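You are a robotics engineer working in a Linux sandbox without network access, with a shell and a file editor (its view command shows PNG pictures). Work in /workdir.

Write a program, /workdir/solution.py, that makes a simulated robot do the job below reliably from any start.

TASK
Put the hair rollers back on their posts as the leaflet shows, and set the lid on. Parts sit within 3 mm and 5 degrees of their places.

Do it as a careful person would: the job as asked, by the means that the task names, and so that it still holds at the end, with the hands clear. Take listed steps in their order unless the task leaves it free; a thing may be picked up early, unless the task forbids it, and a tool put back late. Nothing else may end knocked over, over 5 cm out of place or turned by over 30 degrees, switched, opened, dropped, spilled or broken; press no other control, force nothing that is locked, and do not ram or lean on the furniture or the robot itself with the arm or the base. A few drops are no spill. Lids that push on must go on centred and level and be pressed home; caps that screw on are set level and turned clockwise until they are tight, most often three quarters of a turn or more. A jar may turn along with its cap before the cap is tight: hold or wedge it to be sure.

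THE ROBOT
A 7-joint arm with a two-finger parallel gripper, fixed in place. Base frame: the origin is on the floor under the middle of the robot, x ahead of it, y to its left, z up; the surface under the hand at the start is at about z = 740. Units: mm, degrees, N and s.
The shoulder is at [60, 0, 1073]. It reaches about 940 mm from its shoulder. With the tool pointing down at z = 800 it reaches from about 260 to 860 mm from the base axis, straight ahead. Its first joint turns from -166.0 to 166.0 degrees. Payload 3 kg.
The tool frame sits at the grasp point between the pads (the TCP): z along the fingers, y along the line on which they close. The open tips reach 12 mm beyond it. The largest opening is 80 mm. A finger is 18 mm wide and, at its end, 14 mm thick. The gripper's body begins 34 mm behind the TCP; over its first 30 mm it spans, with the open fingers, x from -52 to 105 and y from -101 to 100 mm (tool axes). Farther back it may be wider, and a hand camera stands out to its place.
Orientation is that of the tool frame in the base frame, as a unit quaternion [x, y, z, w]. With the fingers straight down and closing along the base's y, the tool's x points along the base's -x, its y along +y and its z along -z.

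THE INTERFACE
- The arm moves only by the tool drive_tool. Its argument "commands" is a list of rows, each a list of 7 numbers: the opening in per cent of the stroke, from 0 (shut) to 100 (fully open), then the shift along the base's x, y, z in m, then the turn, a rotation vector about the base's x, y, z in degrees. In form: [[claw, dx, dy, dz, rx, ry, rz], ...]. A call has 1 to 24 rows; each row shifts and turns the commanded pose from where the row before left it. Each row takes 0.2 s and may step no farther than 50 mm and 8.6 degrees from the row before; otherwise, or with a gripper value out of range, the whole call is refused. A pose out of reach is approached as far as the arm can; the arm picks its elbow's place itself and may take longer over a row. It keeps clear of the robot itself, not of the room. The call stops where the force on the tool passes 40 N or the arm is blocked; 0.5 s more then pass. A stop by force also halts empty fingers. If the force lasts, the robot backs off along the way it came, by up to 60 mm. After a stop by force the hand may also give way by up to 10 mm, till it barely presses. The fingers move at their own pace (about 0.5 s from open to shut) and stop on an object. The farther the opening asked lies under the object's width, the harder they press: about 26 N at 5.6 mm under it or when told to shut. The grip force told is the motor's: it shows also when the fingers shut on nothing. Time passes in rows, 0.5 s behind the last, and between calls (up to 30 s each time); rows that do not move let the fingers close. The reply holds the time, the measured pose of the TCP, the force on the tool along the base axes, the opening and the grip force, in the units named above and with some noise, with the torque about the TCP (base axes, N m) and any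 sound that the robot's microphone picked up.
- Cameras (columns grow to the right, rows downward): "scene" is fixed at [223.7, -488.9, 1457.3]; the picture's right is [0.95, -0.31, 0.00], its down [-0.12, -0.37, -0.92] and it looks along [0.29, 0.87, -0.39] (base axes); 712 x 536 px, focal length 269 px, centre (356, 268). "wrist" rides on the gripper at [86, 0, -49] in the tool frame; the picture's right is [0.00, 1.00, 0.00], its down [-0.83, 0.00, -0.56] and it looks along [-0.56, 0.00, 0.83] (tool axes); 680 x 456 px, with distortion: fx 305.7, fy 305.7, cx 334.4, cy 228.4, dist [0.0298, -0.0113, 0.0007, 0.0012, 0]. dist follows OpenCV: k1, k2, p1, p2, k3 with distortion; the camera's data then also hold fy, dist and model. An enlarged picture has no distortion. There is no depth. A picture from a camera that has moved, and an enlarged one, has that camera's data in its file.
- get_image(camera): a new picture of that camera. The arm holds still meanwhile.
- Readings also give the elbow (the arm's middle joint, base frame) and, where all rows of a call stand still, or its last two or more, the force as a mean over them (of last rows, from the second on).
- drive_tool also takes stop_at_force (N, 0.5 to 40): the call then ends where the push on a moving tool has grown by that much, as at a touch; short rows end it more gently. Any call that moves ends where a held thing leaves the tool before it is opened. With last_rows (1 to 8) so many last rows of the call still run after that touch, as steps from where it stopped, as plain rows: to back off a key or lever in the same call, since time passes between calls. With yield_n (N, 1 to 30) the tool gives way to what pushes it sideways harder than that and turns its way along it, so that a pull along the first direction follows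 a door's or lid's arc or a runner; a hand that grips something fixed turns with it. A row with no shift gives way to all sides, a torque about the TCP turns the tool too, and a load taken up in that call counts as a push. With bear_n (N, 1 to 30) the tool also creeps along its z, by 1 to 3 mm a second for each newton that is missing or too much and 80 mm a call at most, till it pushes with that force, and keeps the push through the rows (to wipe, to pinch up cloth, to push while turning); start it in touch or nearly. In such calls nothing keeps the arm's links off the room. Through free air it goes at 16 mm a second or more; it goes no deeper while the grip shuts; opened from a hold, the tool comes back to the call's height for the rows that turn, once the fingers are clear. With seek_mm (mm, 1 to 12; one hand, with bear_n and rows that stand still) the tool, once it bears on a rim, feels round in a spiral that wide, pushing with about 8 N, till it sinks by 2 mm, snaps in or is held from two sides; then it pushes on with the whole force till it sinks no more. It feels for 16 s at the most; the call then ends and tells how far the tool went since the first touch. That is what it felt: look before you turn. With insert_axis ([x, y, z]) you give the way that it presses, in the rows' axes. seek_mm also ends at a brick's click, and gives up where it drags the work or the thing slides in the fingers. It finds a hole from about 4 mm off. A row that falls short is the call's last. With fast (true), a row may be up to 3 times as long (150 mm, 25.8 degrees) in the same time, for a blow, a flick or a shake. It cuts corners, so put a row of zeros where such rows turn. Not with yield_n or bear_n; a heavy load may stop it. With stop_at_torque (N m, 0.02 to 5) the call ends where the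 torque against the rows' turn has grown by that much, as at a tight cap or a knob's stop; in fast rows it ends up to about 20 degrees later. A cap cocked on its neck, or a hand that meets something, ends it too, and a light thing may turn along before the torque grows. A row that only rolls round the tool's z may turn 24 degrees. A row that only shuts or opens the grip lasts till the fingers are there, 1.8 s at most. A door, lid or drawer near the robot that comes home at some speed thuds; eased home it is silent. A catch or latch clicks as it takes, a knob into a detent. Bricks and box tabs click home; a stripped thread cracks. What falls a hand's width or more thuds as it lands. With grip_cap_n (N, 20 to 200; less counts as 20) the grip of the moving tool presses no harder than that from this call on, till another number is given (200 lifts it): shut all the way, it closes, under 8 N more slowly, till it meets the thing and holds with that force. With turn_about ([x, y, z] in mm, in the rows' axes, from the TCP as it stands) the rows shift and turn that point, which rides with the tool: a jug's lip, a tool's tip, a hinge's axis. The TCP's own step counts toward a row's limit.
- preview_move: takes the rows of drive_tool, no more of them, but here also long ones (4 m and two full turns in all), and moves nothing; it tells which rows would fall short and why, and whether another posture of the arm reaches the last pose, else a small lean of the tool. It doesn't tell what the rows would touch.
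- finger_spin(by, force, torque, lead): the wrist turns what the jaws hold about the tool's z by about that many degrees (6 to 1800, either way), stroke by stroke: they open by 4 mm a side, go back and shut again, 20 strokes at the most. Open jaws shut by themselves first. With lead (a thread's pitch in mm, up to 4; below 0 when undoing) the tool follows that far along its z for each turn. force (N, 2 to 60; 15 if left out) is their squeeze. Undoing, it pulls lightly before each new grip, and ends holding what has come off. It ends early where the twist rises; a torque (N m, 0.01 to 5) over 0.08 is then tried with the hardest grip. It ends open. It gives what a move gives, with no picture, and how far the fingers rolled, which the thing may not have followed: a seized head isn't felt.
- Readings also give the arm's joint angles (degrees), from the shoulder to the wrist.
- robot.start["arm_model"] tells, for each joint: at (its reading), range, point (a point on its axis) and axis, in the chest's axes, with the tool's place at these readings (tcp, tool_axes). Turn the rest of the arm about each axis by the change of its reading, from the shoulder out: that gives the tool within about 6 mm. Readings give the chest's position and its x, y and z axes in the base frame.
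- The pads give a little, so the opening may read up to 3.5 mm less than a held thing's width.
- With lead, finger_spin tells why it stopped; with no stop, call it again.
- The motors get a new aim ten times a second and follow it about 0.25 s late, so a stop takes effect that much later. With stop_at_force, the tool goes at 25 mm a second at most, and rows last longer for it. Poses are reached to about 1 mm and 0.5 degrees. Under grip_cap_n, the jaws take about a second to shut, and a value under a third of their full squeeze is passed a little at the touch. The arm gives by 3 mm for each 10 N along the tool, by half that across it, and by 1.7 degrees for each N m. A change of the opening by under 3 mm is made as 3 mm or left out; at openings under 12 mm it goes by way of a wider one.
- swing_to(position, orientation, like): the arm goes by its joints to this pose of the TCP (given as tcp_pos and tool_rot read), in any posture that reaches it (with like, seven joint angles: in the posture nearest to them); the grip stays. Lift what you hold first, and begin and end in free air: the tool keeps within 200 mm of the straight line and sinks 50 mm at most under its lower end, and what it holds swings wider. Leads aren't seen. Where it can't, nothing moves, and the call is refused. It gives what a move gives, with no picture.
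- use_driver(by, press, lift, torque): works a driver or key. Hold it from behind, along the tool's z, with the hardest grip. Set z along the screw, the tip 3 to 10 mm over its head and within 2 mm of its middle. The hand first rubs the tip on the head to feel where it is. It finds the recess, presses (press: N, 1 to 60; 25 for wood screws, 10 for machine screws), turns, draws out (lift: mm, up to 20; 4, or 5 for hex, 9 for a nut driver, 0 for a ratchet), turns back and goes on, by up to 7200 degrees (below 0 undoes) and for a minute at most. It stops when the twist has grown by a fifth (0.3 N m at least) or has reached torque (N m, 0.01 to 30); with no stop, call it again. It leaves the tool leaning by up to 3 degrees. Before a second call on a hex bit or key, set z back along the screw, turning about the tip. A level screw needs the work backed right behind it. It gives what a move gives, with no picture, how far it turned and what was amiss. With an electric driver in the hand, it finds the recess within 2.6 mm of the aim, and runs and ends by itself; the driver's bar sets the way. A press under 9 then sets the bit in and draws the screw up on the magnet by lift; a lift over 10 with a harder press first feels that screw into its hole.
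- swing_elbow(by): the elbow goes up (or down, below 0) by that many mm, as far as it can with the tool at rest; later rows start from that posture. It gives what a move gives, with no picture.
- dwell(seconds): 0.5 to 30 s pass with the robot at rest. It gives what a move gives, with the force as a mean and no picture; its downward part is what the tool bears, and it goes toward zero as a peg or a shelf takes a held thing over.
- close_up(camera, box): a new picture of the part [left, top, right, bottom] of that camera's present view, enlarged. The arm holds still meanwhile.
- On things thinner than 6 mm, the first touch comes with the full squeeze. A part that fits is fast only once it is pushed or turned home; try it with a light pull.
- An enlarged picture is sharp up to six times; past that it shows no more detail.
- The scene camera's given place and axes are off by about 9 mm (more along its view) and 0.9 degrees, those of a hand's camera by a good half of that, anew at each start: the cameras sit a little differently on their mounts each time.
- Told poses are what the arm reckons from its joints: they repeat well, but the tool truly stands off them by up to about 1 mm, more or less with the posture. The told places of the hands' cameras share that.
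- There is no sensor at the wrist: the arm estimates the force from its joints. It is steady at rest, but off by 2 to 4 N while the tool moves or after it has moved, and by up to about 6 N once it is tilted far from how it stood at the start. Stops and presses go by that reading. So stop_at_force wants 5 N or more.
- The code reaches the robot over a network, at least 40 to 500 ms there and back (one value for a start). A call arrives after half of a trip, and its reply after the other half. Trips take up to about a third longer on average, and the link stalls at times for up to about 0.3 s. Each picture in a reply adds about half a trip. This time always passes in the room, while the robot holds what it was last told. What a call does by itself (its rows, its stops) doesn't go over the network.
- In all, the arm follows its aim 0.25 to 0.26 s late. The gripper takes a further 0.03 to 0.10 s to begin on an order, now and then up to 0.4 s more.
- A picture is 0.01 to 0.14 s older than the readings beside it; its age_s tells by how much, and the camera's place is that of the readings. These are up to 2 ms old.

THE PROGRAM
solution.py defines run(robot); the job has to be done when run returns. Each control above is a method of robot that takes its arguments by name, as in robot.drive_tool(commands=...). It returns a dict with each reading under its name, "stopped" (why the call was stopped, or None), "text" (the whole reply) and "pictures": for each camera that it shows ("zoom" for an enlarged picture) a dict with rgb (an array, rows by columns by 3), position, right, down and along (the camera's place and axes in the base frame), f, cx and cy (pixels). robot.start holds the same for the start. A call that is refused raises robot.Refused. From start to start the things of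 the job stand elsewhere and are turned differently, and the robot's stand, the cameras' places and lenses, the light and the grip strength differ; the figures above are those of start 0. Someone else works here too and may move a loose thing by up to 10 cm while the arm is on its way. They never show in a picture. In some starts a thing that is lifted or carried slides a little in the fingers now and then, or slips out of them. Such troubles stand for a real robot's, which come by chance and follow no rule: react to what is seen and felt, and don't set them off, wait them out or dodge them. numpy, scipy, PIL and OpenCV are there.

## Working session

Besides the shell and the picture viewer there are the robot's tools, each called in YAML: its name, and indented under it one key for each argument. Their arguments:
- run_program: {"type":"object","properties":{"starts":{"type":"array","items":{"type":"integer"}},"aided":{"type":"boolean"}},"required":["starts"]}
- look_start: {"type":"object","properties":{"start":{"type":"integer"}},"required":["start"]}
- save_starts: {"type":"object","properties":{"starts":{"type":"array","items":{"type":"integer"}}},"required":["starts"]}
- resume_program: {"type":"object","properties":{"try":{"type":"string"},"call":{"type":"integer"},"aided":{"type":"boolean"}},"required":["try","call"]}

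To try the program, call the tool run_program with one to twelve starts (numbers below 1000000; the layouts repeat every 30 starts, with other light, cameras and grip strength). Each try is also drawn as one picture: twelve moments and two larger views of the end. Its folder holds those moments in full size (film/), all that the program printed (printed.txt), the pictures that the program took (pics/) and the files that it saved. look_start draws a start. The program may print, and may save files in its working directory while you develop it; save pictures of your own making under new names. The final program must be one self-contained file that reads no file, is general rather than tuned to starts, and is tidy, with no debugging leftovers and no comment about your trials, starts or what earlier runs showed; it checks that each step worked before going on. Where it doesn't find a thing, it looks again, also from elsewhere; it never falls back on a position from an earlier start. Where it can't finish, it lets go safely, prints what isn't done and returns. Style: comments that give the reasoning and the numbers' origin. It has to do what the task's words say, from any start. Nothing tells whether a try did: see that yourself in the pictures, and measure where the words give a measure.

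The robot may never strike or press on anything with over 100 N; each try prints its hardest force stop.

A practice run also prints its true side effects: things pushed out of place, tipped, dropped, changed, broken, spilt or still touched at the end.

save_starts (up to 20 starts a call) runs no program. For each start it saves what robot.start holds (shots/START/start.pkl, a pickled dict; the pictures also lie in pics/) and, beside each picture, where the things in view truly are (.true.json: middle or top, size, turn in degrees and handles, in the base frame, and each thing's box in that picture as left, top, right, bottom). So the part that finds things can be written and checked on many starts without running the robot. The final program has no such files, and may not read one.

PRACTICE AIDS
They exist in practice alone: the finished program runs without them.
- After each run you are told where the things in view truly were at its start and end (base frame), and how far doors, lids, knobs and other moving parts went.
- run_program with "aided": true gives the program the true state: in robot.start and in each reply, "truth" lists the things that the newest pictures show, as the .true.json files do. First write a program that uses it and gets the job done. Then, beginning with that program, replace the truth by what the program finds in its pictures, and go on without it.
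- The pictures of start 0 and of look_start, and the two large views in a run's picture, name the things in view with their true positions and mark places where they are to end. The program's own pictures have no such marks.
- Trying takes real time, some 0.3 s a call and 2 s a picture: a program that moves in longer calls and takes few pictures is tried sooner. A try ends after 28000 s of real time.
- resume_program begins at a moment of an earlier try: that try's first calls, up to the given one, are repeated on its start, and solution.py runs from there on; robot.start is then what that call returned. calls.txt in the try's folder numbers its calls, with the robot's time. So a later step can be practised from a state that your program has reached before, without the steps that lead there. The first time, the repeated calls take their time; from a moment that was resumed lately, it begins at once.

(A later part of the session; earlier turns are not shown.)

run_program:
  starts: [500,501,502,503,504,505,506,507,508,509,510,511]

```text
start 500: the program ran to its end; ended at 984 s after 596 calls; force stops 1, the hardest at 40 N; side effects: none; picture: runs/052_start500/film.png
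truly, at the start (base frame, mm): large hair roller middle [413.0, 267.0, 771.0], turned 105.0 degrees; large hair roller middle [498.0, 25.0, 771.0], turned 57.0 degrees; large hair roller middle [659.0, 162.0, 771.0], turned 97.0 degrees; large hair roller middle [908.0, 131.0, 771.0], turned 57.0 degrees; medium hair roller middle [502.0, 185.0, 771.0], turned 112.0 degrees; medium hair roller middle [697.0, 16.0, 771.0], turned 61.0 degrees; medium hair roller middle [801.0, 153.0, 771.0], turned -13.0 degrees; medium hair roller middle [792.0, 45.0, 755.0], turned 124.0 degrees; small hair roller middle [457.0, 101.0, 771.0], turned -111.0 degrees; small hair roller middle [606.0, 168.0, 771.0], turned 71.0 degrees; small hair roller middle [607.0, 90.0, 771.0], turned 87.0 degrees; small hair roller middle [638.0, 42.0, 771.0], turned 63.0 degrees; small hair roller middle [718.0, 126.0, 752.0], turned -20.0 degrees; clear lid middle [656.0, 604.0, 789.0], turned -1.0 degrees; white pump middle [618.0, -80.0, 812.0], turned 90.0 degrees; screw collar middle [524.0, -136.0, 748.0], turned 90.0 degrees
truly, at the end (base frame, mm): large hair roller middle [686.0, 415.0, 812.0], turned 105.0 degrees; large hair roller middle [686.0, 247.0, 812.0], turned 158.0 degrees; large hair roller middle [686.0, 359.0, 812.0], turned -166.0 degrees; large hair roller middle [686.0, 303.0, 812.0], turned -135.0 degrees; medium hair roller middle [632.0, 415.0, 812.0], turned 127.0 degrees; medium hair roller middle [633.0, 302.0, 812.0], turned 159.0 degrees; medium hair roller middle [633.0, 359.0, 812.0], turned 8.0 degrees; medium hair roller middle [633.0, 246.0, 812.0], turned -174.0 degrees; small hair roller middle [585.0, 285.0, 812.0], turned -81.0 degrees; small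 hair roller middle [585.0, 330.0, 812.0], turned 101.0 degrees; small hair roller middle [585.0, 420.0, 812.0], turned 124.0 degrees; small hair roller middle [585.0, 375.0, 812.0], turned 139.0 degrees; small hair roller middle [586.0, 240.0, 812.0], turned -165.0 degrees; clear lid middle [635.0, 330.0, 823.0], turned -90.0 degrees; roller heater middle [635.0, 330.0, 784.0], turned -90.0 degrees; screw collar middle [524.0, -70.0, 748.0], turned 90.0 degrees
Setback: the arm did not get where it was sent (stopped in row 5: the held thing left the tool; the commanded pose is now the measured one)
Setback: the arm did not get where it was sent (stopped in row 5: the held thing left the tool; the commanded pose is now the measured one)
Done: the rollers are on their posts and the lid is on.

start 501: the program ran to its end; ended at 1085 s after 636 calls; force stops 0; side effects: none; picture: runs/052_start501/film.png
truly, at the start (base frame, mm): large hair roller middle [462.0, 340.0, 771.0], turned 103.0 degrees; large hair roller middle [444.0, 134.0, 771.0], turned 109.0 degrees; large hair roller middle [670.0, 255.0, 771.0], turned 90.0 degrees; large hair roller middle [801.0, 170.0, 771.0], turned 66.0 degrees; medium hair roller middle [551.0, 235.0, 771.0], turned 73.0 degrees; medium hair roller middle [592.0, 168.0, 771.0], turned 82.0 degrees; medium hair roller middle [795.0, 231.0, 771.0], turned 100.0 degrees; medium hair roller middle [873.0, 151.0, 755.0], turned 93.0 degrees; small hair roller middle [481.0, 283.0, 771.0], turned 67.0 degrees; small hair roller middle [601.0, 247.0, 771.0], turned 103.0 degrees; small hair roller middle [617.0, 96.0, 771.0], turned 58.0 degrees; small hair roller middle [666.0, 155.0, 771.0], turned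 80.0 degrees; small hair roller middle [744.0, 210.0, 752.0], turned -7.0 degrees; clear lid middle [644.0, 672.0, 789.0], turned -5.0 degrees; white pump middle [618.0, 20.0, 812.0], turned 90.0 degrees; white pump middle [680.0, 20.0, 812.0], turned 90.0 degrees
truly, at the end (base frame, mm): large hair roller middle [686.0, 457.0, 812.0], turned 95.0 degrees; large hair roller middle [686.0, 403.0, 812.0], turned 131.0 degrees; large hair roller middle [686.0, 514.0, 812.0], turned 82.0 degrees; large hair roller middle [686.0, 346.0, 812.0], turned 80.0 degrees; medium hair roller middle [633.0, 403.0, 812.0], turned 88.0 degrees; medium hair roller middle [633.0, 458.0, 812.0], turned 106.0 degrees; medium hair roller middle [632.0, 514.0, 812.0], turned 123.0 degrees; medium hair roller middle [633.0, 346.0, 812.0], turned 74.0 degrees; small hair roller middle [586.0, 475.0, 812.0], turned 142.0 degrees; small hair roller middle [586.0, 430.0, 812.0], turned 161.0 degrees; small hair roller middle [586.0, 385.0, 812.0], turned 161.0 degrees; small hair roller middle [585.0, 520.0, 812.0], turned 103.0 degrees; small hair roller middle [586.0, 340.0, 812.0], turned -171.0 degrees; clear lid middle [636.0, 430.0, 823.0], turned 90.0 degrees; roller heater middle [635.0, 430.0, 784.0], turned -90.0 degrees; screw collar middle [524.0, 30.0, 748.0], turned 90.0 degrees
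Setback: the arm did not get where it was sent (stopped in row 4: the held thing left the tool; the commanded pose is now the measured one)
Setback: the finger tips did not find the lid's top
Done: the rollers are on their posts and the lid is on.

start 502: the program ran to its end; ended at 867 s after 515 calls; force stops 0; side effects: none; picture: runs/052_start502/film.png
truly, at the start (base frame, mm): large hair roller middle [480.0, 210.0, 771.0], turned 124.0 degrees; large hair roller middle [514.0, -4.0, 771.0], turned 174.0 degrees; large hair roller middle [669.0, 133.0, 771.0], turned 102.0 degrees; large hair roller middle [790.0, 82.0, 771.0], turned 94.0 degrees; medium hair roller middle [609.0, 80.0, 771.0], turned 114.0 degrees; medium hair roller middle [545.0, 100.0, 771.0], turned 94.0 degrees; medium hair roller middle [772.0, 262.0, 771.0], turned 118.0 degrees; medium hair roller middle [778.0, -11.0, 755.0], turned 88.0 degrees; small hair roller middle [461.0, 90.0, 771.0], turned 164.0 degrees; small hair roller middle [608.0, 138.0, 771.0], turned 131.0 degrees; small hair roller middle [590.0, -25.0, 771.0], turned -140.0 degrees; small hair roller middle [774.0, 187.0, 771.0], turned 97.0 degrees; small hair roller middle [686.0, 56.0, 752.0], turned 12.0 degrees; clear lid middle [663.0, 573.0, 789.0], turned 0.0 degrees; white pump middle [618.0, -80.0, 812.0], turned 90.0 degrees; white pump middle [680.0, -80.0, 812.0], turned 90.0 degrees
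truly, at the end (base frame, mm): large hair roller middle [687.0, 246.0, 812.0], turned 140.0 degrees; large hair roller middle [686.0, 414.0, 812.0], turned -155.0 degrees; large hair roller middle [686.0, 302.0, 812.0], turned 132.0 degrees; large hair roller middle [686.0, 358.0, 812.0], turned 132.0 degrees; medium hair roller middle [633.0, 358.0, 812.0], turned 121.0 degrees; medium hair roller middle [633.0, 414.0, 812.0], turned 116.0 degrees; medium hair roller middle [634.0, 302.0, 812.0], turned 21.0 degrees; medium hair roller middle [633.0, 246.0, 812.0], turned -174.0 degrees; small hair roller middle [585.0, 330.0, 812.0], turned -99.0 degrees; small hair roller middle [585.0, 374.0, 812.0], turned -153.0 degrees; small hair roller middle [585.0, 285.0, 812.0], turned -170.0 degrees; small hair roller middle [585.0, 420.0, 812.0], turned 120.0 degrees; small hair roller middle [586.0, 240.0, 812.0], turned -171.0 degrees; clear lid middle [635.0, 329.0, 823.0], turned -90.0 degrees; roller heater middle [635.0, 330.0, 784.0], turned -90.0 degrees; screw collar middle [524.0, -70.0, 748.0], turned 90.0 degrees
Setback: the hand met something on its way down
Done: the rollers are on their posts and the lid is on.

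start 503: the program ran to its end; ended at 1195 s after 654 calls; force stops 0; side effects: none; picture: runs/052_start503/film.png
truly, at the start (base frame, mm): large hair roller middle [272.0, 445.0, 771.0], turned 162.0 degrees; large hair roller middle [411.0, 412.0, 771.0], turned 156.0 degrees; large hair roller middle [522.0, 493.0, 771.0], turned 143.0 degrees; large hair roller middle [637.0, 541.0, 771.0], turned 153.0 degrees; medium hair roller middle [507.0, 406.0, 771.0], turned 139.0 degrees; medium hair roller middle [616.0, 435.0, 771.0], turned 97.0 degrees; medium hair roller middle [546.0, 625.0, 771.0], turned 149.0 degrees; medium hair roller middle [733.0, 558.0, 755.0], turned 127.0 degrees; small hair roller middle [313.0, 379.0, 771.0], turned 131.0 degrees; small hair roller middle [462.0, 472.0, 771.0], turned 148.0 degrees; small hair roller middle [541.0, 319.0, 771.0], turned -42.0 degrees; small hair roller middle [551.0, 443.0, 771.0], turned 129.0 degrees; small hair roller middle [572.0, 527.0, 752.0], turned 45.0 degrees; clear lid middle [170.0, 803.0, 789.0], turned 40.0 degrees; roller heater middle [357.0, 612.0, 784.0], turned -45.0 degrees; white pump middle [635.0, 310.0, 812.0], turned 135.0 degrees
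truly, at the end (base frame, mm): large hair roller middle [374.0, 668.0, 812.0], turned -175.0 degrees; large hair roller middle [334.0, 708.0, 812.0], turned 171.0 degrees; large hair roller middle [414.0, 628.0, 812.0], turned 165.0 degrees; large hair roller middle [452.0, 589.0, 812.0], turned -155.0 degrees; medium hair roller middle [376.0, 591.0, 812.0], turned 123.0 degrees; medium hair roller middle [296.0, 670.0, 812.0], turned 179.0 degrees; medium hair roller middle [337.0, 631.0, 812.0], turned 179.0 degrees; medium hair roller middle [415.0, 552.0, 812.0], turned -128.0 degrees; small hair roller middle [290.0, 608.0, 812.0], turned 72.0 degrees; small hair roller middle [353.0, 545.0, 812.0], turned 149.0 degrees; small hair roller middle [322.0, 577.0, 812.0], turned 63.0 degrees; small hair roller middle [259.0, 640.0, 812.0], turned 158.0 degrees; small hair roller middle [386.0, 513.0, 812.0], turned -121.0 degrees; clear lid middle [356.0, 612.0, 823.0], turned 135.0 degrees; roller heater middle [357.0, 612.0, 784.0], turned -45.0 degrees; screw collar middle [561.0, 250.0, 748.0], turned 135.0 degrees
Setback: the arm did not get where it was sent (stopped in row 4: the held thing left the tool; the commanded pose is now the measured one)
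Setback: the arm did not get where it was sent (stopped in row 4: the held thing left the tool; the commanded pose is now the measured one)
Done: the rollers are on their posts and the lid is on.

start 504: the program ran to its end; ended at 812 s after 432 calls; force stops 0; side effects: none; picture: runs/052_start504/film.png
truly, at the start (base frame, mm): large hair roller middle [451.0, 248.0, 771.0], turned 81.0 degrees; large hair roller middle [403.0, 123.0, 771.0], turned 61.0 degrees; large hair roller middle [778.0, 217.0, 771.0], turned 103.0 degrees; large hair roller middle [784.0, 83.0, 771.0], turned 116.0 degrees; medium hair roller middle [568.0, 91.0, 771.0], turned 60.0 degrees; medium hair roller middle [669.0, -14.0, 771.0], turned 117.0 degrees; medium hair roller middle [846.0, 147.0, 771.0], turned 71.0 degrees; medium hair roller middle [851.0, 16.0, 755.0], turned 71.0 degrees; small hair roller middle [468.0, 27.0, 771.0], turned 167.0 degrees; small hair roller middle [618.0, 161.0, 771.0], turned 89.0 degrees; small hair roller middle [707.0, 50.0, 771.0], turned 107.0 degrees; small hair roller middle [663.0, 107.0, 771.0], turned 118.0 degrees; small hair roller middle [721.0, 145.0, 752.0], turned -17.0 degrees; clear lid middle [668.0, 595.0, 789.0], turned -1.0 degrees; white pump middle [618.0, -80.0, 812.0], turned 90.0 degrees; white pump middle [680.0, -80.0, 812.0], turned 90.0 degrees
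truly, at the end (base frame, mm): large hair roller middle [687.0, 302.0, 812.0], turned 96.0 degrees; large hair roller middle [686.0, 246.0, 812.0], turned 91.0 degrees; large hair roller middle [686.0, 358.0, 812.0], turned 132.0 degrees; large hair roller middle [686.0, 415.0, 812.0], turned 138.0 degrees; medium hair roller middle [633.0, 414.0, 812.0], turned 89.0 degrees; medium hair roller middle [633.0, 359.0, 812.0], turned -123.0 degrees; medium hair roller middle [633.0, 303.0, 812.0], turned 161.0 degrees; medium hair roller middle [634.0, 246.0, 812.0], turned -173.0 degrees; small hair roller middle [586.0, 285.0, 812.0], turned -148.0 degrees; small hair roller middle [585.0, 330.0, 812.0], turned 126.0 degrees; small hair roller middle [586.0, 375.0, 812.0], turned -164.0 degrees; small hair roller middle [585.0, 420.0, 812.0], turned 145.0 degrees; small hair roller middle [585.0, 240.0, 812.0], turned -112.0 degrees; clear lid middle [635.0, 331.0, 823.0], turned -90.0 degrees; roller heater middle [635.0, 330.0, 784.0], turned -90.0 degrees; screw collar middle [524.0, -70.0, 748.0], turned 90.0 degrees
Done: the rollers are on their posts and the lid is on.

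start 505: the program ran to its end; ended at 848 s after 429 calls; force stops 1, the hardest at 40 N; side effects: none; picture: runs/052_start505/film.png
truly, at the start (base frame, mm): large hair roller middle [470.0, 237.0, 771.0], turned 57.0 degrees; large hair roller middle [492.0, 17.0, 771.0], turned 71.0 degrees; large hair roller middle [669.0, 168.0, 771.0], turned 93.0 degrees; large hair roller middle [778.0, 78.0, 771.0], turned 90.0 degrees; medium hair roller middle [556.0, 117.0, 771.0], turned -73.0 degrees; medium hair roller middle [669.0, -15.0, 771.0], turned 63.0 degrees; medium hair roller middle [774.0, 228.0, 771.0], turned 101.0 degrees; medium hair roller middle [816.0, -1.0, 755.0], turned 102.0 degrees; small hair roller middle [463.0, 104.0, 771.0], turned 100.0 degrees; small hair roller middle [605.0, 139.0, 771.0], turned -4.0 degrees; small hair roller middle [587.0, 35.0, 771.0], turned 99.0 degrees; small hair roller middle [665.0, 88.0, 771.0], turned 79.0 degrees; small hair roller middle [731.0, 147.0, 752.0], turned -22.0 degrees; clear lid middle [651.0, 603.0, 789.0], turned -2.0 degrees
truly, at the end (base frame, mm): large hair roller middle [687.0, 414.0, 812.0], turned 57.0 degrees; large hair roller middle [686.0, 301.0, 812.0], turned 117.0 degrees; large hair roller middle [686.0, 246.0, 812.0], turned 71.0 degrees; large hair roller middle [686.0, 357.0, 812.0], turned 126.0 degrees; medium hair roller middle [634.0, 414.0, 812.0], turned -50.0 degrees; medium hair roller middle [632.0, 302.0, 812.0], turned -179.0 degrees; medium hair roller middle [633.0, 358.0, 812.0], turned 115.0 degrees; medium hair roller middle [633.0, 247.0, 812.0], turned -173.0 degrees; small hair roller middle [585.0, 285.0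, 812.0], turned 129.0 degrees; small hair roller middle [585.0, 375.0, 812.0], turned 72.0 degrees; small hair roller middle [585.0, 329.0, 812.0], turned -149.0 degrees; small hair roller middle [585.0, 420.0, 812.0], turned 109.0 degrees; small hair roller middle [585.0, 240.0, 812.0], turned -164.0 degrees; clear lid middle [635.0, 329.0, 823.0], turned -90.0 degrees; roller heater middle [635.0, 330.0, 784.0], turned -90.0 degrees; screw collar middle [524.0, -70.0, 748.0], turned 90.0 degrees
Done: the rollers are on their posts and the lid is on.

start 506: the program ran to its end; ended at 865 s after 486 calls; force stops 0; side effects: none; picture: runs/052_start506/film.png
truly, at the start (base frame, mm): large hair roller middle [501.0, 247.0, 771.0], turned 100.0 degrees; large hair roller middle [502.0, 115.0, 771.0], turned 80.0 degrees; large hair roller middle [674.0, 236.0, 771.0], turned 94.0 degrees; large hair roller middle [821.0, 185.0, 771.0], turned 75.0 degrees; medium hair roller middle [599.0, 184.0, 771.0], turned 111.0 degrees; medium hair roller middle [691.0, 74.0, 771.0], turned 83.0 degrees; medium hair roller middle [774.0, 273.0, 771.0], turned 104.0 degrees; medium hair roller middle [776.0, 97.0, 755.0], turned 109.0 degrees; small hair roller middle [470.0, 182.0, 771.0], turned -12.0 degrees; small hair roller middle [557.0, 254.0, 771.0], turned 19.0 degrees; small hair roller middle [611.0, 89.0, 771.0], turned 137.0 degrees; small hair roller middle [653.0, 149.0, 771.0], turned 71.0 degrees; small hair roller middle [734.0, 192.0, 752.0], turned 20.0 degrees; clear lid middle [637.0, 679.0, 789.0], turned -10.0 degrees; white pump middle [618.0, 20.0, 812.0], turned 90.0 degrees; screw collar middle [524.0, -36.0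, 748.0], turned 90.0 degrees
truly, at the end (base frame, mm): large hair roller middle [686.0, 402.0, 812.0], turned 116.0 degrees; large hair roller middle [686.0, 457.0, 812.0], turned 111.0 degrees; large hair roller middle [685.0, 346.0, 812.0], turned 117.0 degrees; large hair roller middle [686.0, 514.0, 812.0], turned 98.0 degrees; medium hair roller middle [633.0, 458.0, 812.0], turned 126.0 degrees; medium hair roller middle [633.0, 403.0, 812.0], turned -156.0 degrees; medium hair roller middle [632.0, 514.0, 812.0], turned 119.0 degrees; medium hair roller middle [633.0, 346.0, 812.0], turned -173.0 degrees; small hair roller middle [585.0, 520.0, 812.0], turned -6.0 degrees; small hair roller middle [586.0, 475.0, 812.0], turned 102.0 degrees; small hair roller middle [585.0, 384.0, 812.0], turned -119.0 degrees; small hair roller middle [585.0, 429.0, 812.0], turned 130.0 degrees; small hair roller middle [585.0, 339.0, 812.0], turned -120.0 degrees; clear lid middle [635.0, 431.0, 823.0], turned 90.0 degrees; roller heater middle [635.0, 430.0, 784.0], turned -90.0 degrees; screw collar middle [524.0, 30.0, 748.0], turned 90.0 degrees
Done: the rollers are on their posts and the lid is on.

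start 507: the program ran to its end; ended at 830 s after 488 calls; force stops 0; side effects: none; picture: runs/052_start507/film.png
truly, at the start (base frame, mm): large hair roller middle [528.0, 204.0, 771.0], turned 52.0 degrees; large hair roller middle [426.0, 167.0, 771.0], turned 110.0 degrees; large hair roller middle [774.0, 279.0, 771.0], turned 85.0 degrees; large hair roller middle [831.0, 120.0, 771.0], turned 71.0 degrees; medium hair roller middle [652.0, 201.0, 771.0], turned 107.0 degrees; medium hair roller middle [686.0, 33.0, 771.0], turned 63.0 degrees; medium hair roller middle [786.0, 203.0, 771.0], turned 82.0 degrees; medium hair roller middle [818.0, 38.0, 755.0], turned 121.0 degrees; small hair roller middle [370.0, 191.0, 771.0], turned 89.0 degrees; small hair roller middle [472.0, 295.0, 771.0], turned 67.0 degrees; small hair roller middle [556.0, 50.0, 771.0], turned 118.0 degrees; small hair roller middle [653.0, 149.0, 771.0], turned 107.0 degrees; small hair roller middle [730.0, 143.0, 752.0], turned -20.0 degrees; clear lid middle [673.0, 641.0, 789.0], turned 4.0 degrees; white pump middle [618.0, -30.0, 812.0], turned 90.0 degrees; white pump middle [680.0, -30.0, 812.0], turned 90.0 degrees
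truly, at the end (base frame, mm): large hair roller middle [686.0, 464.0, 812.0], turned 68.0 degrees; large hair roller middle [687.0, 296.0, 812.0], turned 133.0 degrees; large hair roller middle [686.0, 408.0, 812.0], turned 108.0 degrees; large hair roller middle [686.0, 352.0, 812.0], turned 109.0 degrees; medium hair roller middle [634.0, 408.0, 812.0], turned 92.0 degrees; medium hair roller middle [633.0, 352.0, 812.0], turned -169.0 degrees; medium hair roller middle [633.0, 464.0, 812.0], turned 106.0 degrees; medium hair roller middle [633.0, 297.0, 812.0], turned -143.0 degrees; small hair roller middle [585.0, 336.0, 812.0], turned 112.0 degrees; small hair roller middle [585.0, 425.0, 812.0], turned 145.0 degrees; small hair roller middle [585.0, 380.0, 812.0], turned -152.0 degrees; small hair roller middle [585.0, 470.0, 812.0], turned 129.0 degrees; small hair roller middle [584.0, 290.0, 812.0], turned -166.0 degrees; clear lid middle [636.0, 380.0, 823.0], turned 90.0 degrees; roller heater middle [635.0, 380.0, 784.0], turned -90.0 degrees; screw collar middle [524.0, -20.0, 748.0], turned 90.0 degrees
Done: the rollers are on their posts and the lid is on.

start 508: the program ran to its end; ended at 767 s after 454 calls; force stops 0; side effects: none; picture: runs/052_start508/film.png
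truly, at the start (base frame, mm): large hair roller middle [467.0, 347.0, 771.0], turned 59.0 degrees; large hair roller middle [481.0, 147.0, 771.0], turned 62.0 degrees; large hair roller middle [659.0, 233.0, 771.0], turned 89.0 degrees; large hair roller middle [828.0, 173.0, 771.0], turned 81.0 degrees; medium hair roller middle [529.0, 267.0, 771.0], turned 79.0 degrees; medium hair roller middle [603.0, 186.0, 771.0], turned 95.0 degrees; medium hair roller middle [778.0, 280.0, 771.0], turned 82.0 degrees; medium hair roller middle [673.0, 131.0, 755.0], turned 93.0 degrees; small hair roller middle [425.0, 250.0, 771.0], turned 61.0 degrees; small hair roller middle [599.0, 234.0, 771.0], turned 105.0 degrees; small hair roller middle [532.0, 81.0, 771.0], turned 106.0 degrees; small hair roller middle [682.0, 184.0, 771.0], turned 95.0 degrees; small hair roller middle [717.0, 252.0, 752.0], turned 2.0 degrees; clear lid middle [582.0, 689.0, 789.0], turned 6.0 degrees; white pump middle [618.0, 20.0, 812.0], turned 90.0 degrees; screw collar middle [524.0, 30.0, 748.0], turned 90.0 degrees
truly, at the end (base frame, mm): large hair roller middle [687.0, 458.0, 812.0], turned 67.0 degrees; large hair roller middle [686.0, 402.0, 812.0], turned 83.0 degrees; large hair roller middle [686.0, 347.0, 812.0], turned 164.0 degrees; large hair roller middle [686.0, 514.0, 812.0], turned 105.0 degrees; medium hair roller middle [634.0, 514.0, 812.0], turned 87.0 degrees; medium hair roller middle [633.0, 402.0, 812.0], turned 79.0 degrees; medium hair roller middle [632.0, 458.0, 812.0], turned 97.0 degrees; medium hair roller middle [633.0, 346.0, 812.0], turned -179.0 degrees; small hair roller middle [586.0, 385.0, 812.0], turned 76.0 degrees; small hair roller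 middle [585.0, 431.0, 812.0], turned 162.0 degrees; small hair roller middle [586.0, 475.0, 812.0], turned -149.0 degrees; small hair roller middle [585.0, 520.0, 812.0], turned 116.0 degrees; small hair roller middle [585.0, 341.0, 812.0], turned -120.0 degrees; clear lid middle [635.0, 430.0, 823.0], turned 90.0 degrees; roller heater middle [635.0, 430.0, 784.0], turned -90.0 degrees; screw collar middle [524.0, 30.0, 748.0], turned 90.0 degrees
Done: the rollers are on their posts and the lid is on.

start 509: the program ran to its end; ended at 1019 s after 565 calls; force stops 0; side effects: none; picture: runs/052_start509/film.png
truly, at the start (base frame, mm): large hair roller middle [514.0, 163.0, 771.0], turned 120.0 degrees; large hair roller middle [453.0, 92.0, 771.0], turned 120.0 degrees; large hair roller middle [772.0, 242.0, 771.0], turned 74.0 degrees; large hair roller middle [836.0, 62.0, 771.0], turned 98.0 degrees; medium hair roller middle [650.0, 148.0, 771.0], turned 68.0 degrees; medium hair roller middle [672.0, -19.0, 771.0], turned 88.0 degrees; medium hair roller middle [778.0, 168.0, 771.0], turned 110.0 degrees; medium hair roller middle [743.0, -23.0, 755.0], turned 100.0 degrees; small hair roller middle [527.0, 50.0, 771.0], turned 134.0 degrees; small hair roller middle [572.0, 105.0, 771.0], turned 90.0 degrees; small hair roller middle [492.0, 1.0, 771.0], turned 85.0 degrees; small hair roller middle [615.0, 73.0, 771.0], turned 104.0 degrees; small hair roller middle [717.0, 105.0, 752.0], turned 12.0 degrees; clear lid middle [682.0, 567.0, 789.0], turned 0.0 degrees; roller heater middle [635.0, 330.0, 784.0], turned -90.0 degrees
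truly, at the end (base frame, mm): large hair roller middle [686.0, 414.0, 812.0], turned 127.0 degrees; large hair roller middle [687.0, 302.0, 812.0], turned 151.0 degrees; large hair roller middle [686.0, 246.0, 812.0], turned -54.0 degrees; large hair roller middle [686.0, 357.0, 812.0], turned 136.0 degrees; medium hair roller middle [634.0, 358.0, 812.0], turned 53.0 degrees; medium hair roller middle [633.0, 302.0, 812.0], turned -47.0 degrees; medium hair roller middle [633.0, 414.0, 812.0], turned 133.0 degrees; medium hair roller middle [633.0, 245.0, 812.0], turned -138.0 degrees; small hair roller middle [585.0, 329.0, 812.0], turned -143.0 degrees; small hair roller middle [586.0, 375.0, 812.0], turned -176.0 degrees; small hair roller middle [585.0, 285.0, 812.0], turned 130.0 degrees; small hair roller middle [585.0, 420.0, 812.0], turned 134.0 degrees; small hair roller middle [585.0, 240.0, 812.0], turned -158.0 degrees; clear lid middle [636.0, 330.0, 823.0], turned -90.0 degrees; roller heater middle [635.0, 330.0, 784.0], turned -90.0 degrees; screw collar middle [524.0, -70.0, 748.0], turned 90.0 degrees
Setback: the arm did not get where it was sent (stopped in row 11: the held thing left the tool; the commanded pose is now the measured one)
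Setback: the arm did not get where it was sent (stopped in row 4: the held thing left the tool; the commanded pose is now the measured one)
Done: the rollers are on their posts and the lid is on.

start 510: the program ran to its end; ended at 871 s after 487 calls; force stops 0; side effects: none; picture: runs/052_start510/film.png
truly, at the start (base frame, mm): large hair roller middle [431.0, 187.0, 771.0], turned 70.0 degrees; large hair roller middle [421.0, 106.0, 771.0], turned 81.0 degrees; large hair roller middle [783.0, 251.0, 771.0], turned 91.0 degrees; large hair roller middle [919.0, 133.0, 771.0], turned 117.0 degrees; medium hair roller middle [527.0, 161.0, 771.0], turned 72.0 degrees; medium hair roller middle [697.0, -3.0, 771.0], turned 77.0 degrees; medium hair roller middle [785.0, 188.0, 771.0], turned 118.0 degrees; medium hair roller middle [846.0, 86.0, 755.0], turned 80.0 degrees; small hair roller middle [510.0, 76.0, 771.0], turned 99.0 degrees; small hair roller middle [664.0, 161.0, 771.0], turned 93.0 degrees; small hair roller middle [559.0, 87.0, 771.0], turned 99.0 degrees; small hair roller middle [674.0, 109.0, 771.0], turned 59.0 degrees; small hair roller middle [732.0, 81.0, 752.0], turned -18.0 degrees; clear lid middle [536.0, 593.0, 789.0], turned 6.0 degrees; roller heater middle [635.0, 330.0, 784.0], turned -90.0 degrees; white pump middle [618.0, -80.0, 812.0], turned 90.0 degrees
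truly, at the end (base frame, mm): large hair roller middle [686.0, 358.0, 812.0], turned 84.0 degrees; large hair roller middle [686.0, 302.0, 812.0], turned 112.0 degrees; large hair roller middle [686.0, 414.0, 812.0], turned 98.0 degrees; large hair roller middle [686.0, 246.0, 812.0], turned 169.0 degrees; medium hair roller middle [633.0, 358.0, 812.0], turned 88.0 degrees; medium hair roller middle [633.0, 302.0, 812.0], turned -171.0 degrees; medium hair roller middle [632.0, 414.0, 812.0], turned 141.0 degrees; medium hair roller middle [632.0, 246.0, 812.0], turned -173.0 degrees; small hair roller middle [584.0, 420.0, 812.0], turned 129.0 degrees; small hair roller middle [585.0, 285.0, 812.0], turned 81.0 degrees; small hair roller middle [585.0, 375.0, 812.0], turned -156.0 degrees; small hair roller middle [584.0, 330.0, 812.0], turned 103.0 degrees; small hair roller middle [584.0, 240.0, 812.0], turned -157.0 degrees; clear lid middle [635.0, 330.0, 823.0], turned 90.0 degrees; roller heater middle [635.0, 330.0, 784.0], turned -90.0 degrees; screw collar middle [524.0, -70.0, 748.0], turned 90.0 degrees
Done: the rollers are on their posts and the lid is on.

start 511: the program ran to its end; ended at 852 s after 510 calls; force stops 0; side effects: none; picture: runs/052_start511/film.png
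truly, at the start (base frame, mm): large hair roller middle [497.0, 204.0, 771.0], turned 57.0 degrees; large hair roller middle [494.0, 53.0, 771.0], turned 63.0 degrees; large hair roller middle [671.0, 207.0, 771.0], turned 63.0 degrees; large hair roller middle [778.0, 253.0, 771.0], turned 88.0 degrees; medium hair roller middle [600.0, 112.0, 771.0], turned 28.0 degrees; medium hair roller middle [649.0, 38.0, 771.0], turned 100.0 degrees; medium hair roller middle [797.0, 145.0, 771.0], turned 83.0 degrees; medium hair roller middle [873.0, 116.0, 755.0], turned 88.0 degrees; small hair roller middle [359.0, 225.0, 771.0], turned 66.0 degrees; small hair roller middle [577.0, 168.0, 771.0], turned 81.0 degrees; small hair roller middle [589.0, 52.0, 771.0], turned -116.0 degrees; small hair roller middle [671.0, 122.0, 771.0], turned 85.0 degrees; small hair roller middle [743.0, 145.0, 752.0], turned -11.0 degrees; clear lid middle [698.0, 612.0, 789.0], turned -1.0 degrees; roller heater middle [635.0, 380.0, 784.0], turned -90.0 degrees
truly, at the end (base frame, mm): large hair roller middle [686.0, 464.0, 812.0], turned 73.0 degrees; large hair roller middle [686.0, 352.0, 812.0], turned 101.0 degrees; large hair roller middle [687.0, 296.0, 812.0], turned 63.0 degrees; large hair roller middle [686.0, 408.0, 812.0], turned 113.0 degrees; medium hair roller middle [633.0, 409.0, 812.0], turned 12.0 degrees; medium hair roller middle [633.0, 352.0, 812.0], turned -147.0 degrees; medium hair roller middle [634.0, 464.0, 812.0], turned 111.0 degrees; medium hair roller middle [633.0, 296.0, 812.0], turned -179.0 degrees; small hair roller middle [585.0, 336.0, 812.0], turned 88.0 degrees; small hair roller middle [585.0, 471.0, 812.0], turned 102.0 degrees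; small hair roller middle [585.0, 381.0, 812.0], turned 4.0 degrees; small hair roller middle [585.0, 425.0, 812.0], turned -172.0 degrees; small hair roller middle [585.0, 290.0, 812.0], turned -166.0 degrees; clear lid middle [635.0, 380.0, 823.0], turned 90.0 degrees; roller heater middle [635.0, 380.0, 784.0], turned -90.0 degrees; screw collar middle [524.0, -20.0, 748.0], turned 90.0 degrees
Done: the rollers are on their posts and the lid is on.
```

```bash
cd /workdir && md5sum solution.py final_052.py && ls runs/052_start500 runs/052_start500/film; for s in 500 501 502 503 505 509; do echo "== $s"; grep -n -i "stopped\|thud\|sound" runs/052_start$s/calls.txt | grep -v "as much as" | cut -c1-220 | head -8; done; head -c 600 runs/052_start500/calls.txt
```

```text
b3324ff763ab3b542a52869a08d74b55  solution.py
b3324ff763ab3b542a52869a08d74b55  final_052.py
runs/052_start500:
calls.txt
film
film.png
pics
printed.txt
solution.py

runs/052_start500/film:
00_0s.png
01_60s.png
02_85s.png
03_127s.png
04_192s.png
05_242s.png
06_336s.png
07_417s.png
08_573s.png
09_788s.png
10_875s.png
11_984s.png
== 500
== 501
== 502
== 503
== 505
== 509
1 0.4 s preview_move
2 3.5 s drive_tool
3 3.6 s get_image
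4 3.9 s preview_move
5 5.7 s drive_tool
6 5.7 s get_image
7 6.0 s preview_move
8 8.0 s drive_tool
9 8.0 s get_image
10 8.2 s preview_move
11 10.2 s drive_tool
12 10.2 s get_image
13 10.4 s preview_move
14 13.8 s drive_tool
15 13.8 s get_image
16 14.0 s preview_move
17 17.2 s drive_tool
18 17.3 s get_image
19 17.4 s preview_move
20 21.6 s drive_tool
21 21.7 s get_image
22 21.9 s preview_move
23 26.0 s drive_tool
24 26.1 s get_image
25 48.6 s preview_move
26 54.0 s drive_tool
27 56.0 s drive_tool
28 56.0 s get_image
29 60.1 s preview_move
```

View /workdir/runs/052_start501/film.png

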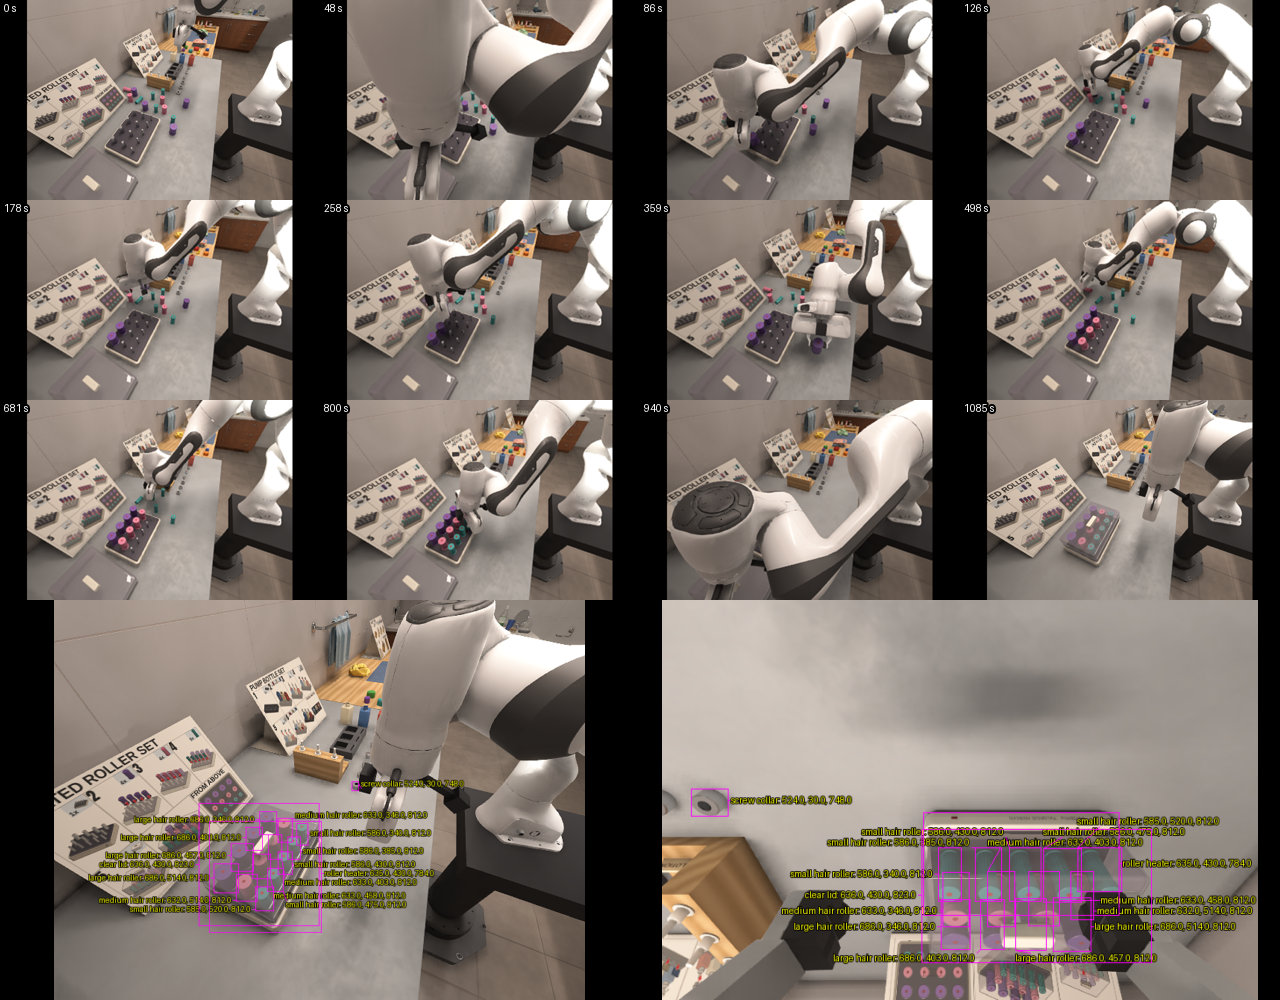

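```bash
cd /workdir && for s in $(seq 500 511); do cmp -s solution.py runs/052_start$s/solution.py || echo "differs $s"; done; python3 - <<'E'
import glob,cv2,numpy as np
T=[]
for s in range(500,512):
    F=sorted(glob.glob(f'runs/052_start{s}/pics/*wrist.png'),key=lambda f:int(f.split('/')[-1].split('_')[0]))
    im=cv2.imread(F[-4])
    im=im[60:400,110:570].copy()
    cv2.putText(im,str(s),(5,24),0,0.8,(0,255,255),2); T.append(im)
cv2.imwrite('v/end052.png',np.vstack([np.hstack(T[i:i+4]) for i in (0,4,8)]))
E
```

```text
(no output)
```

View /workdir/v/end052.png

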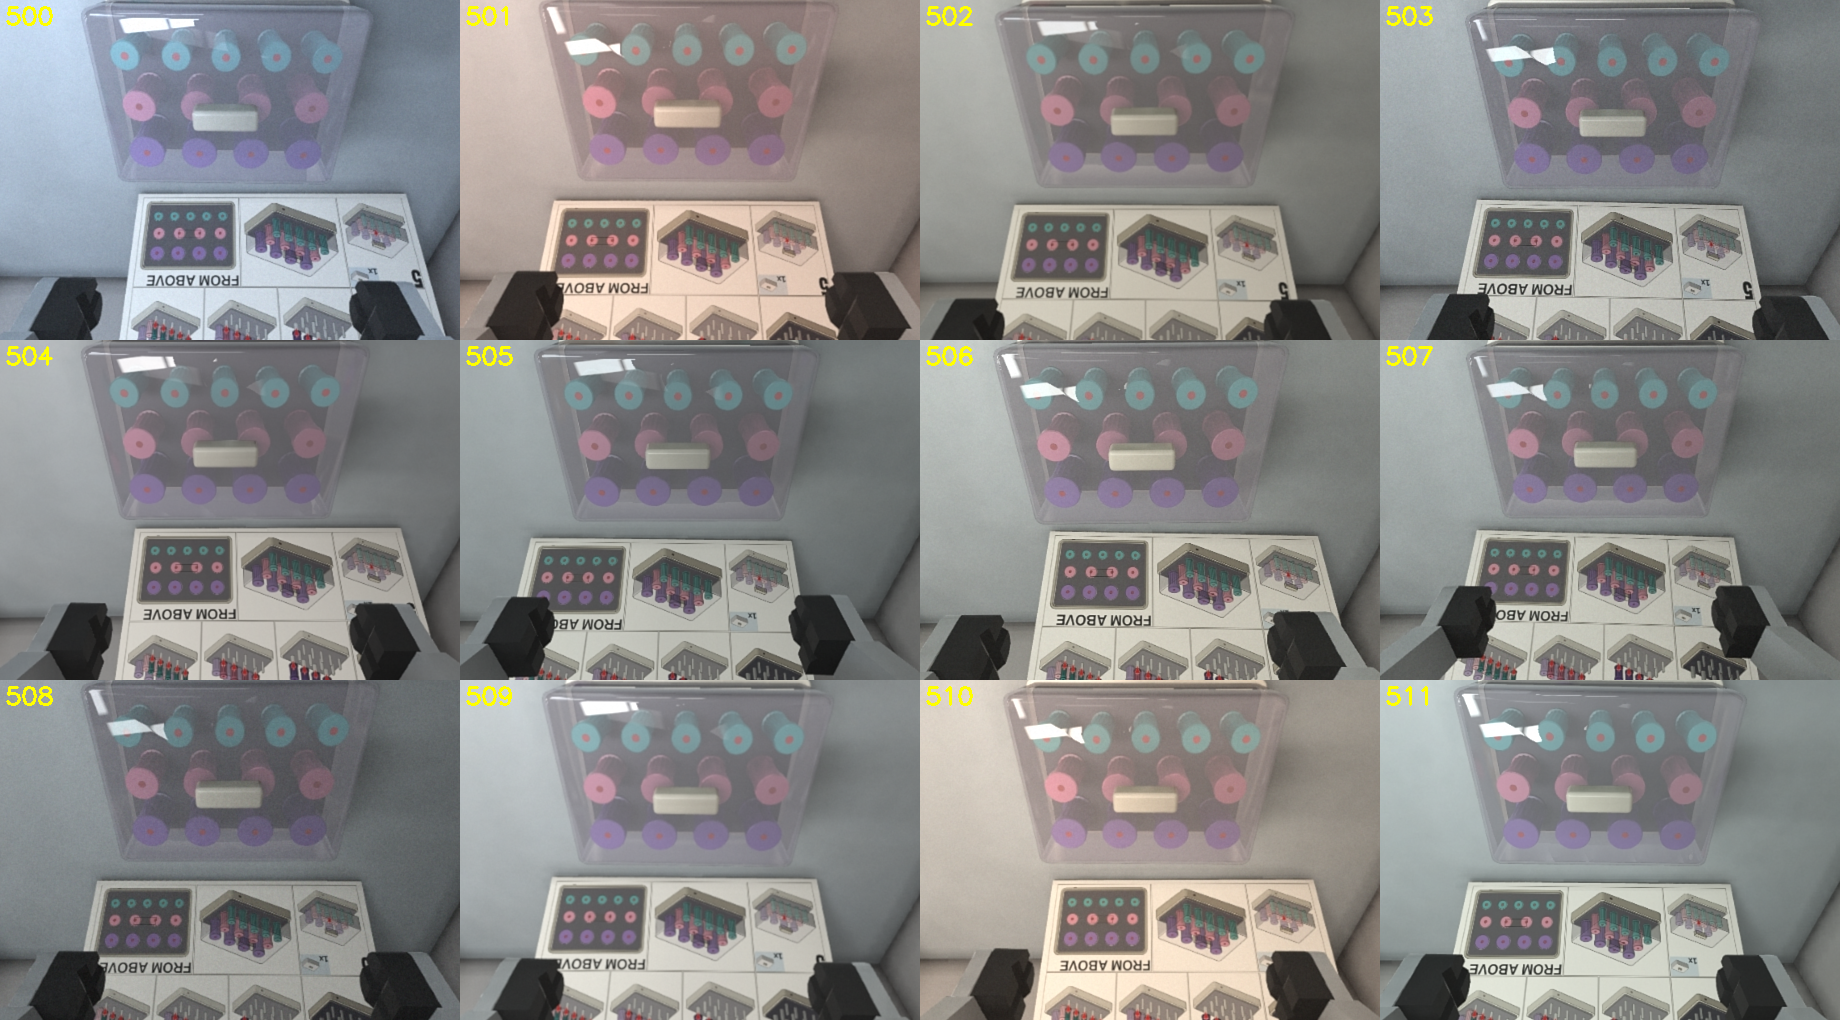

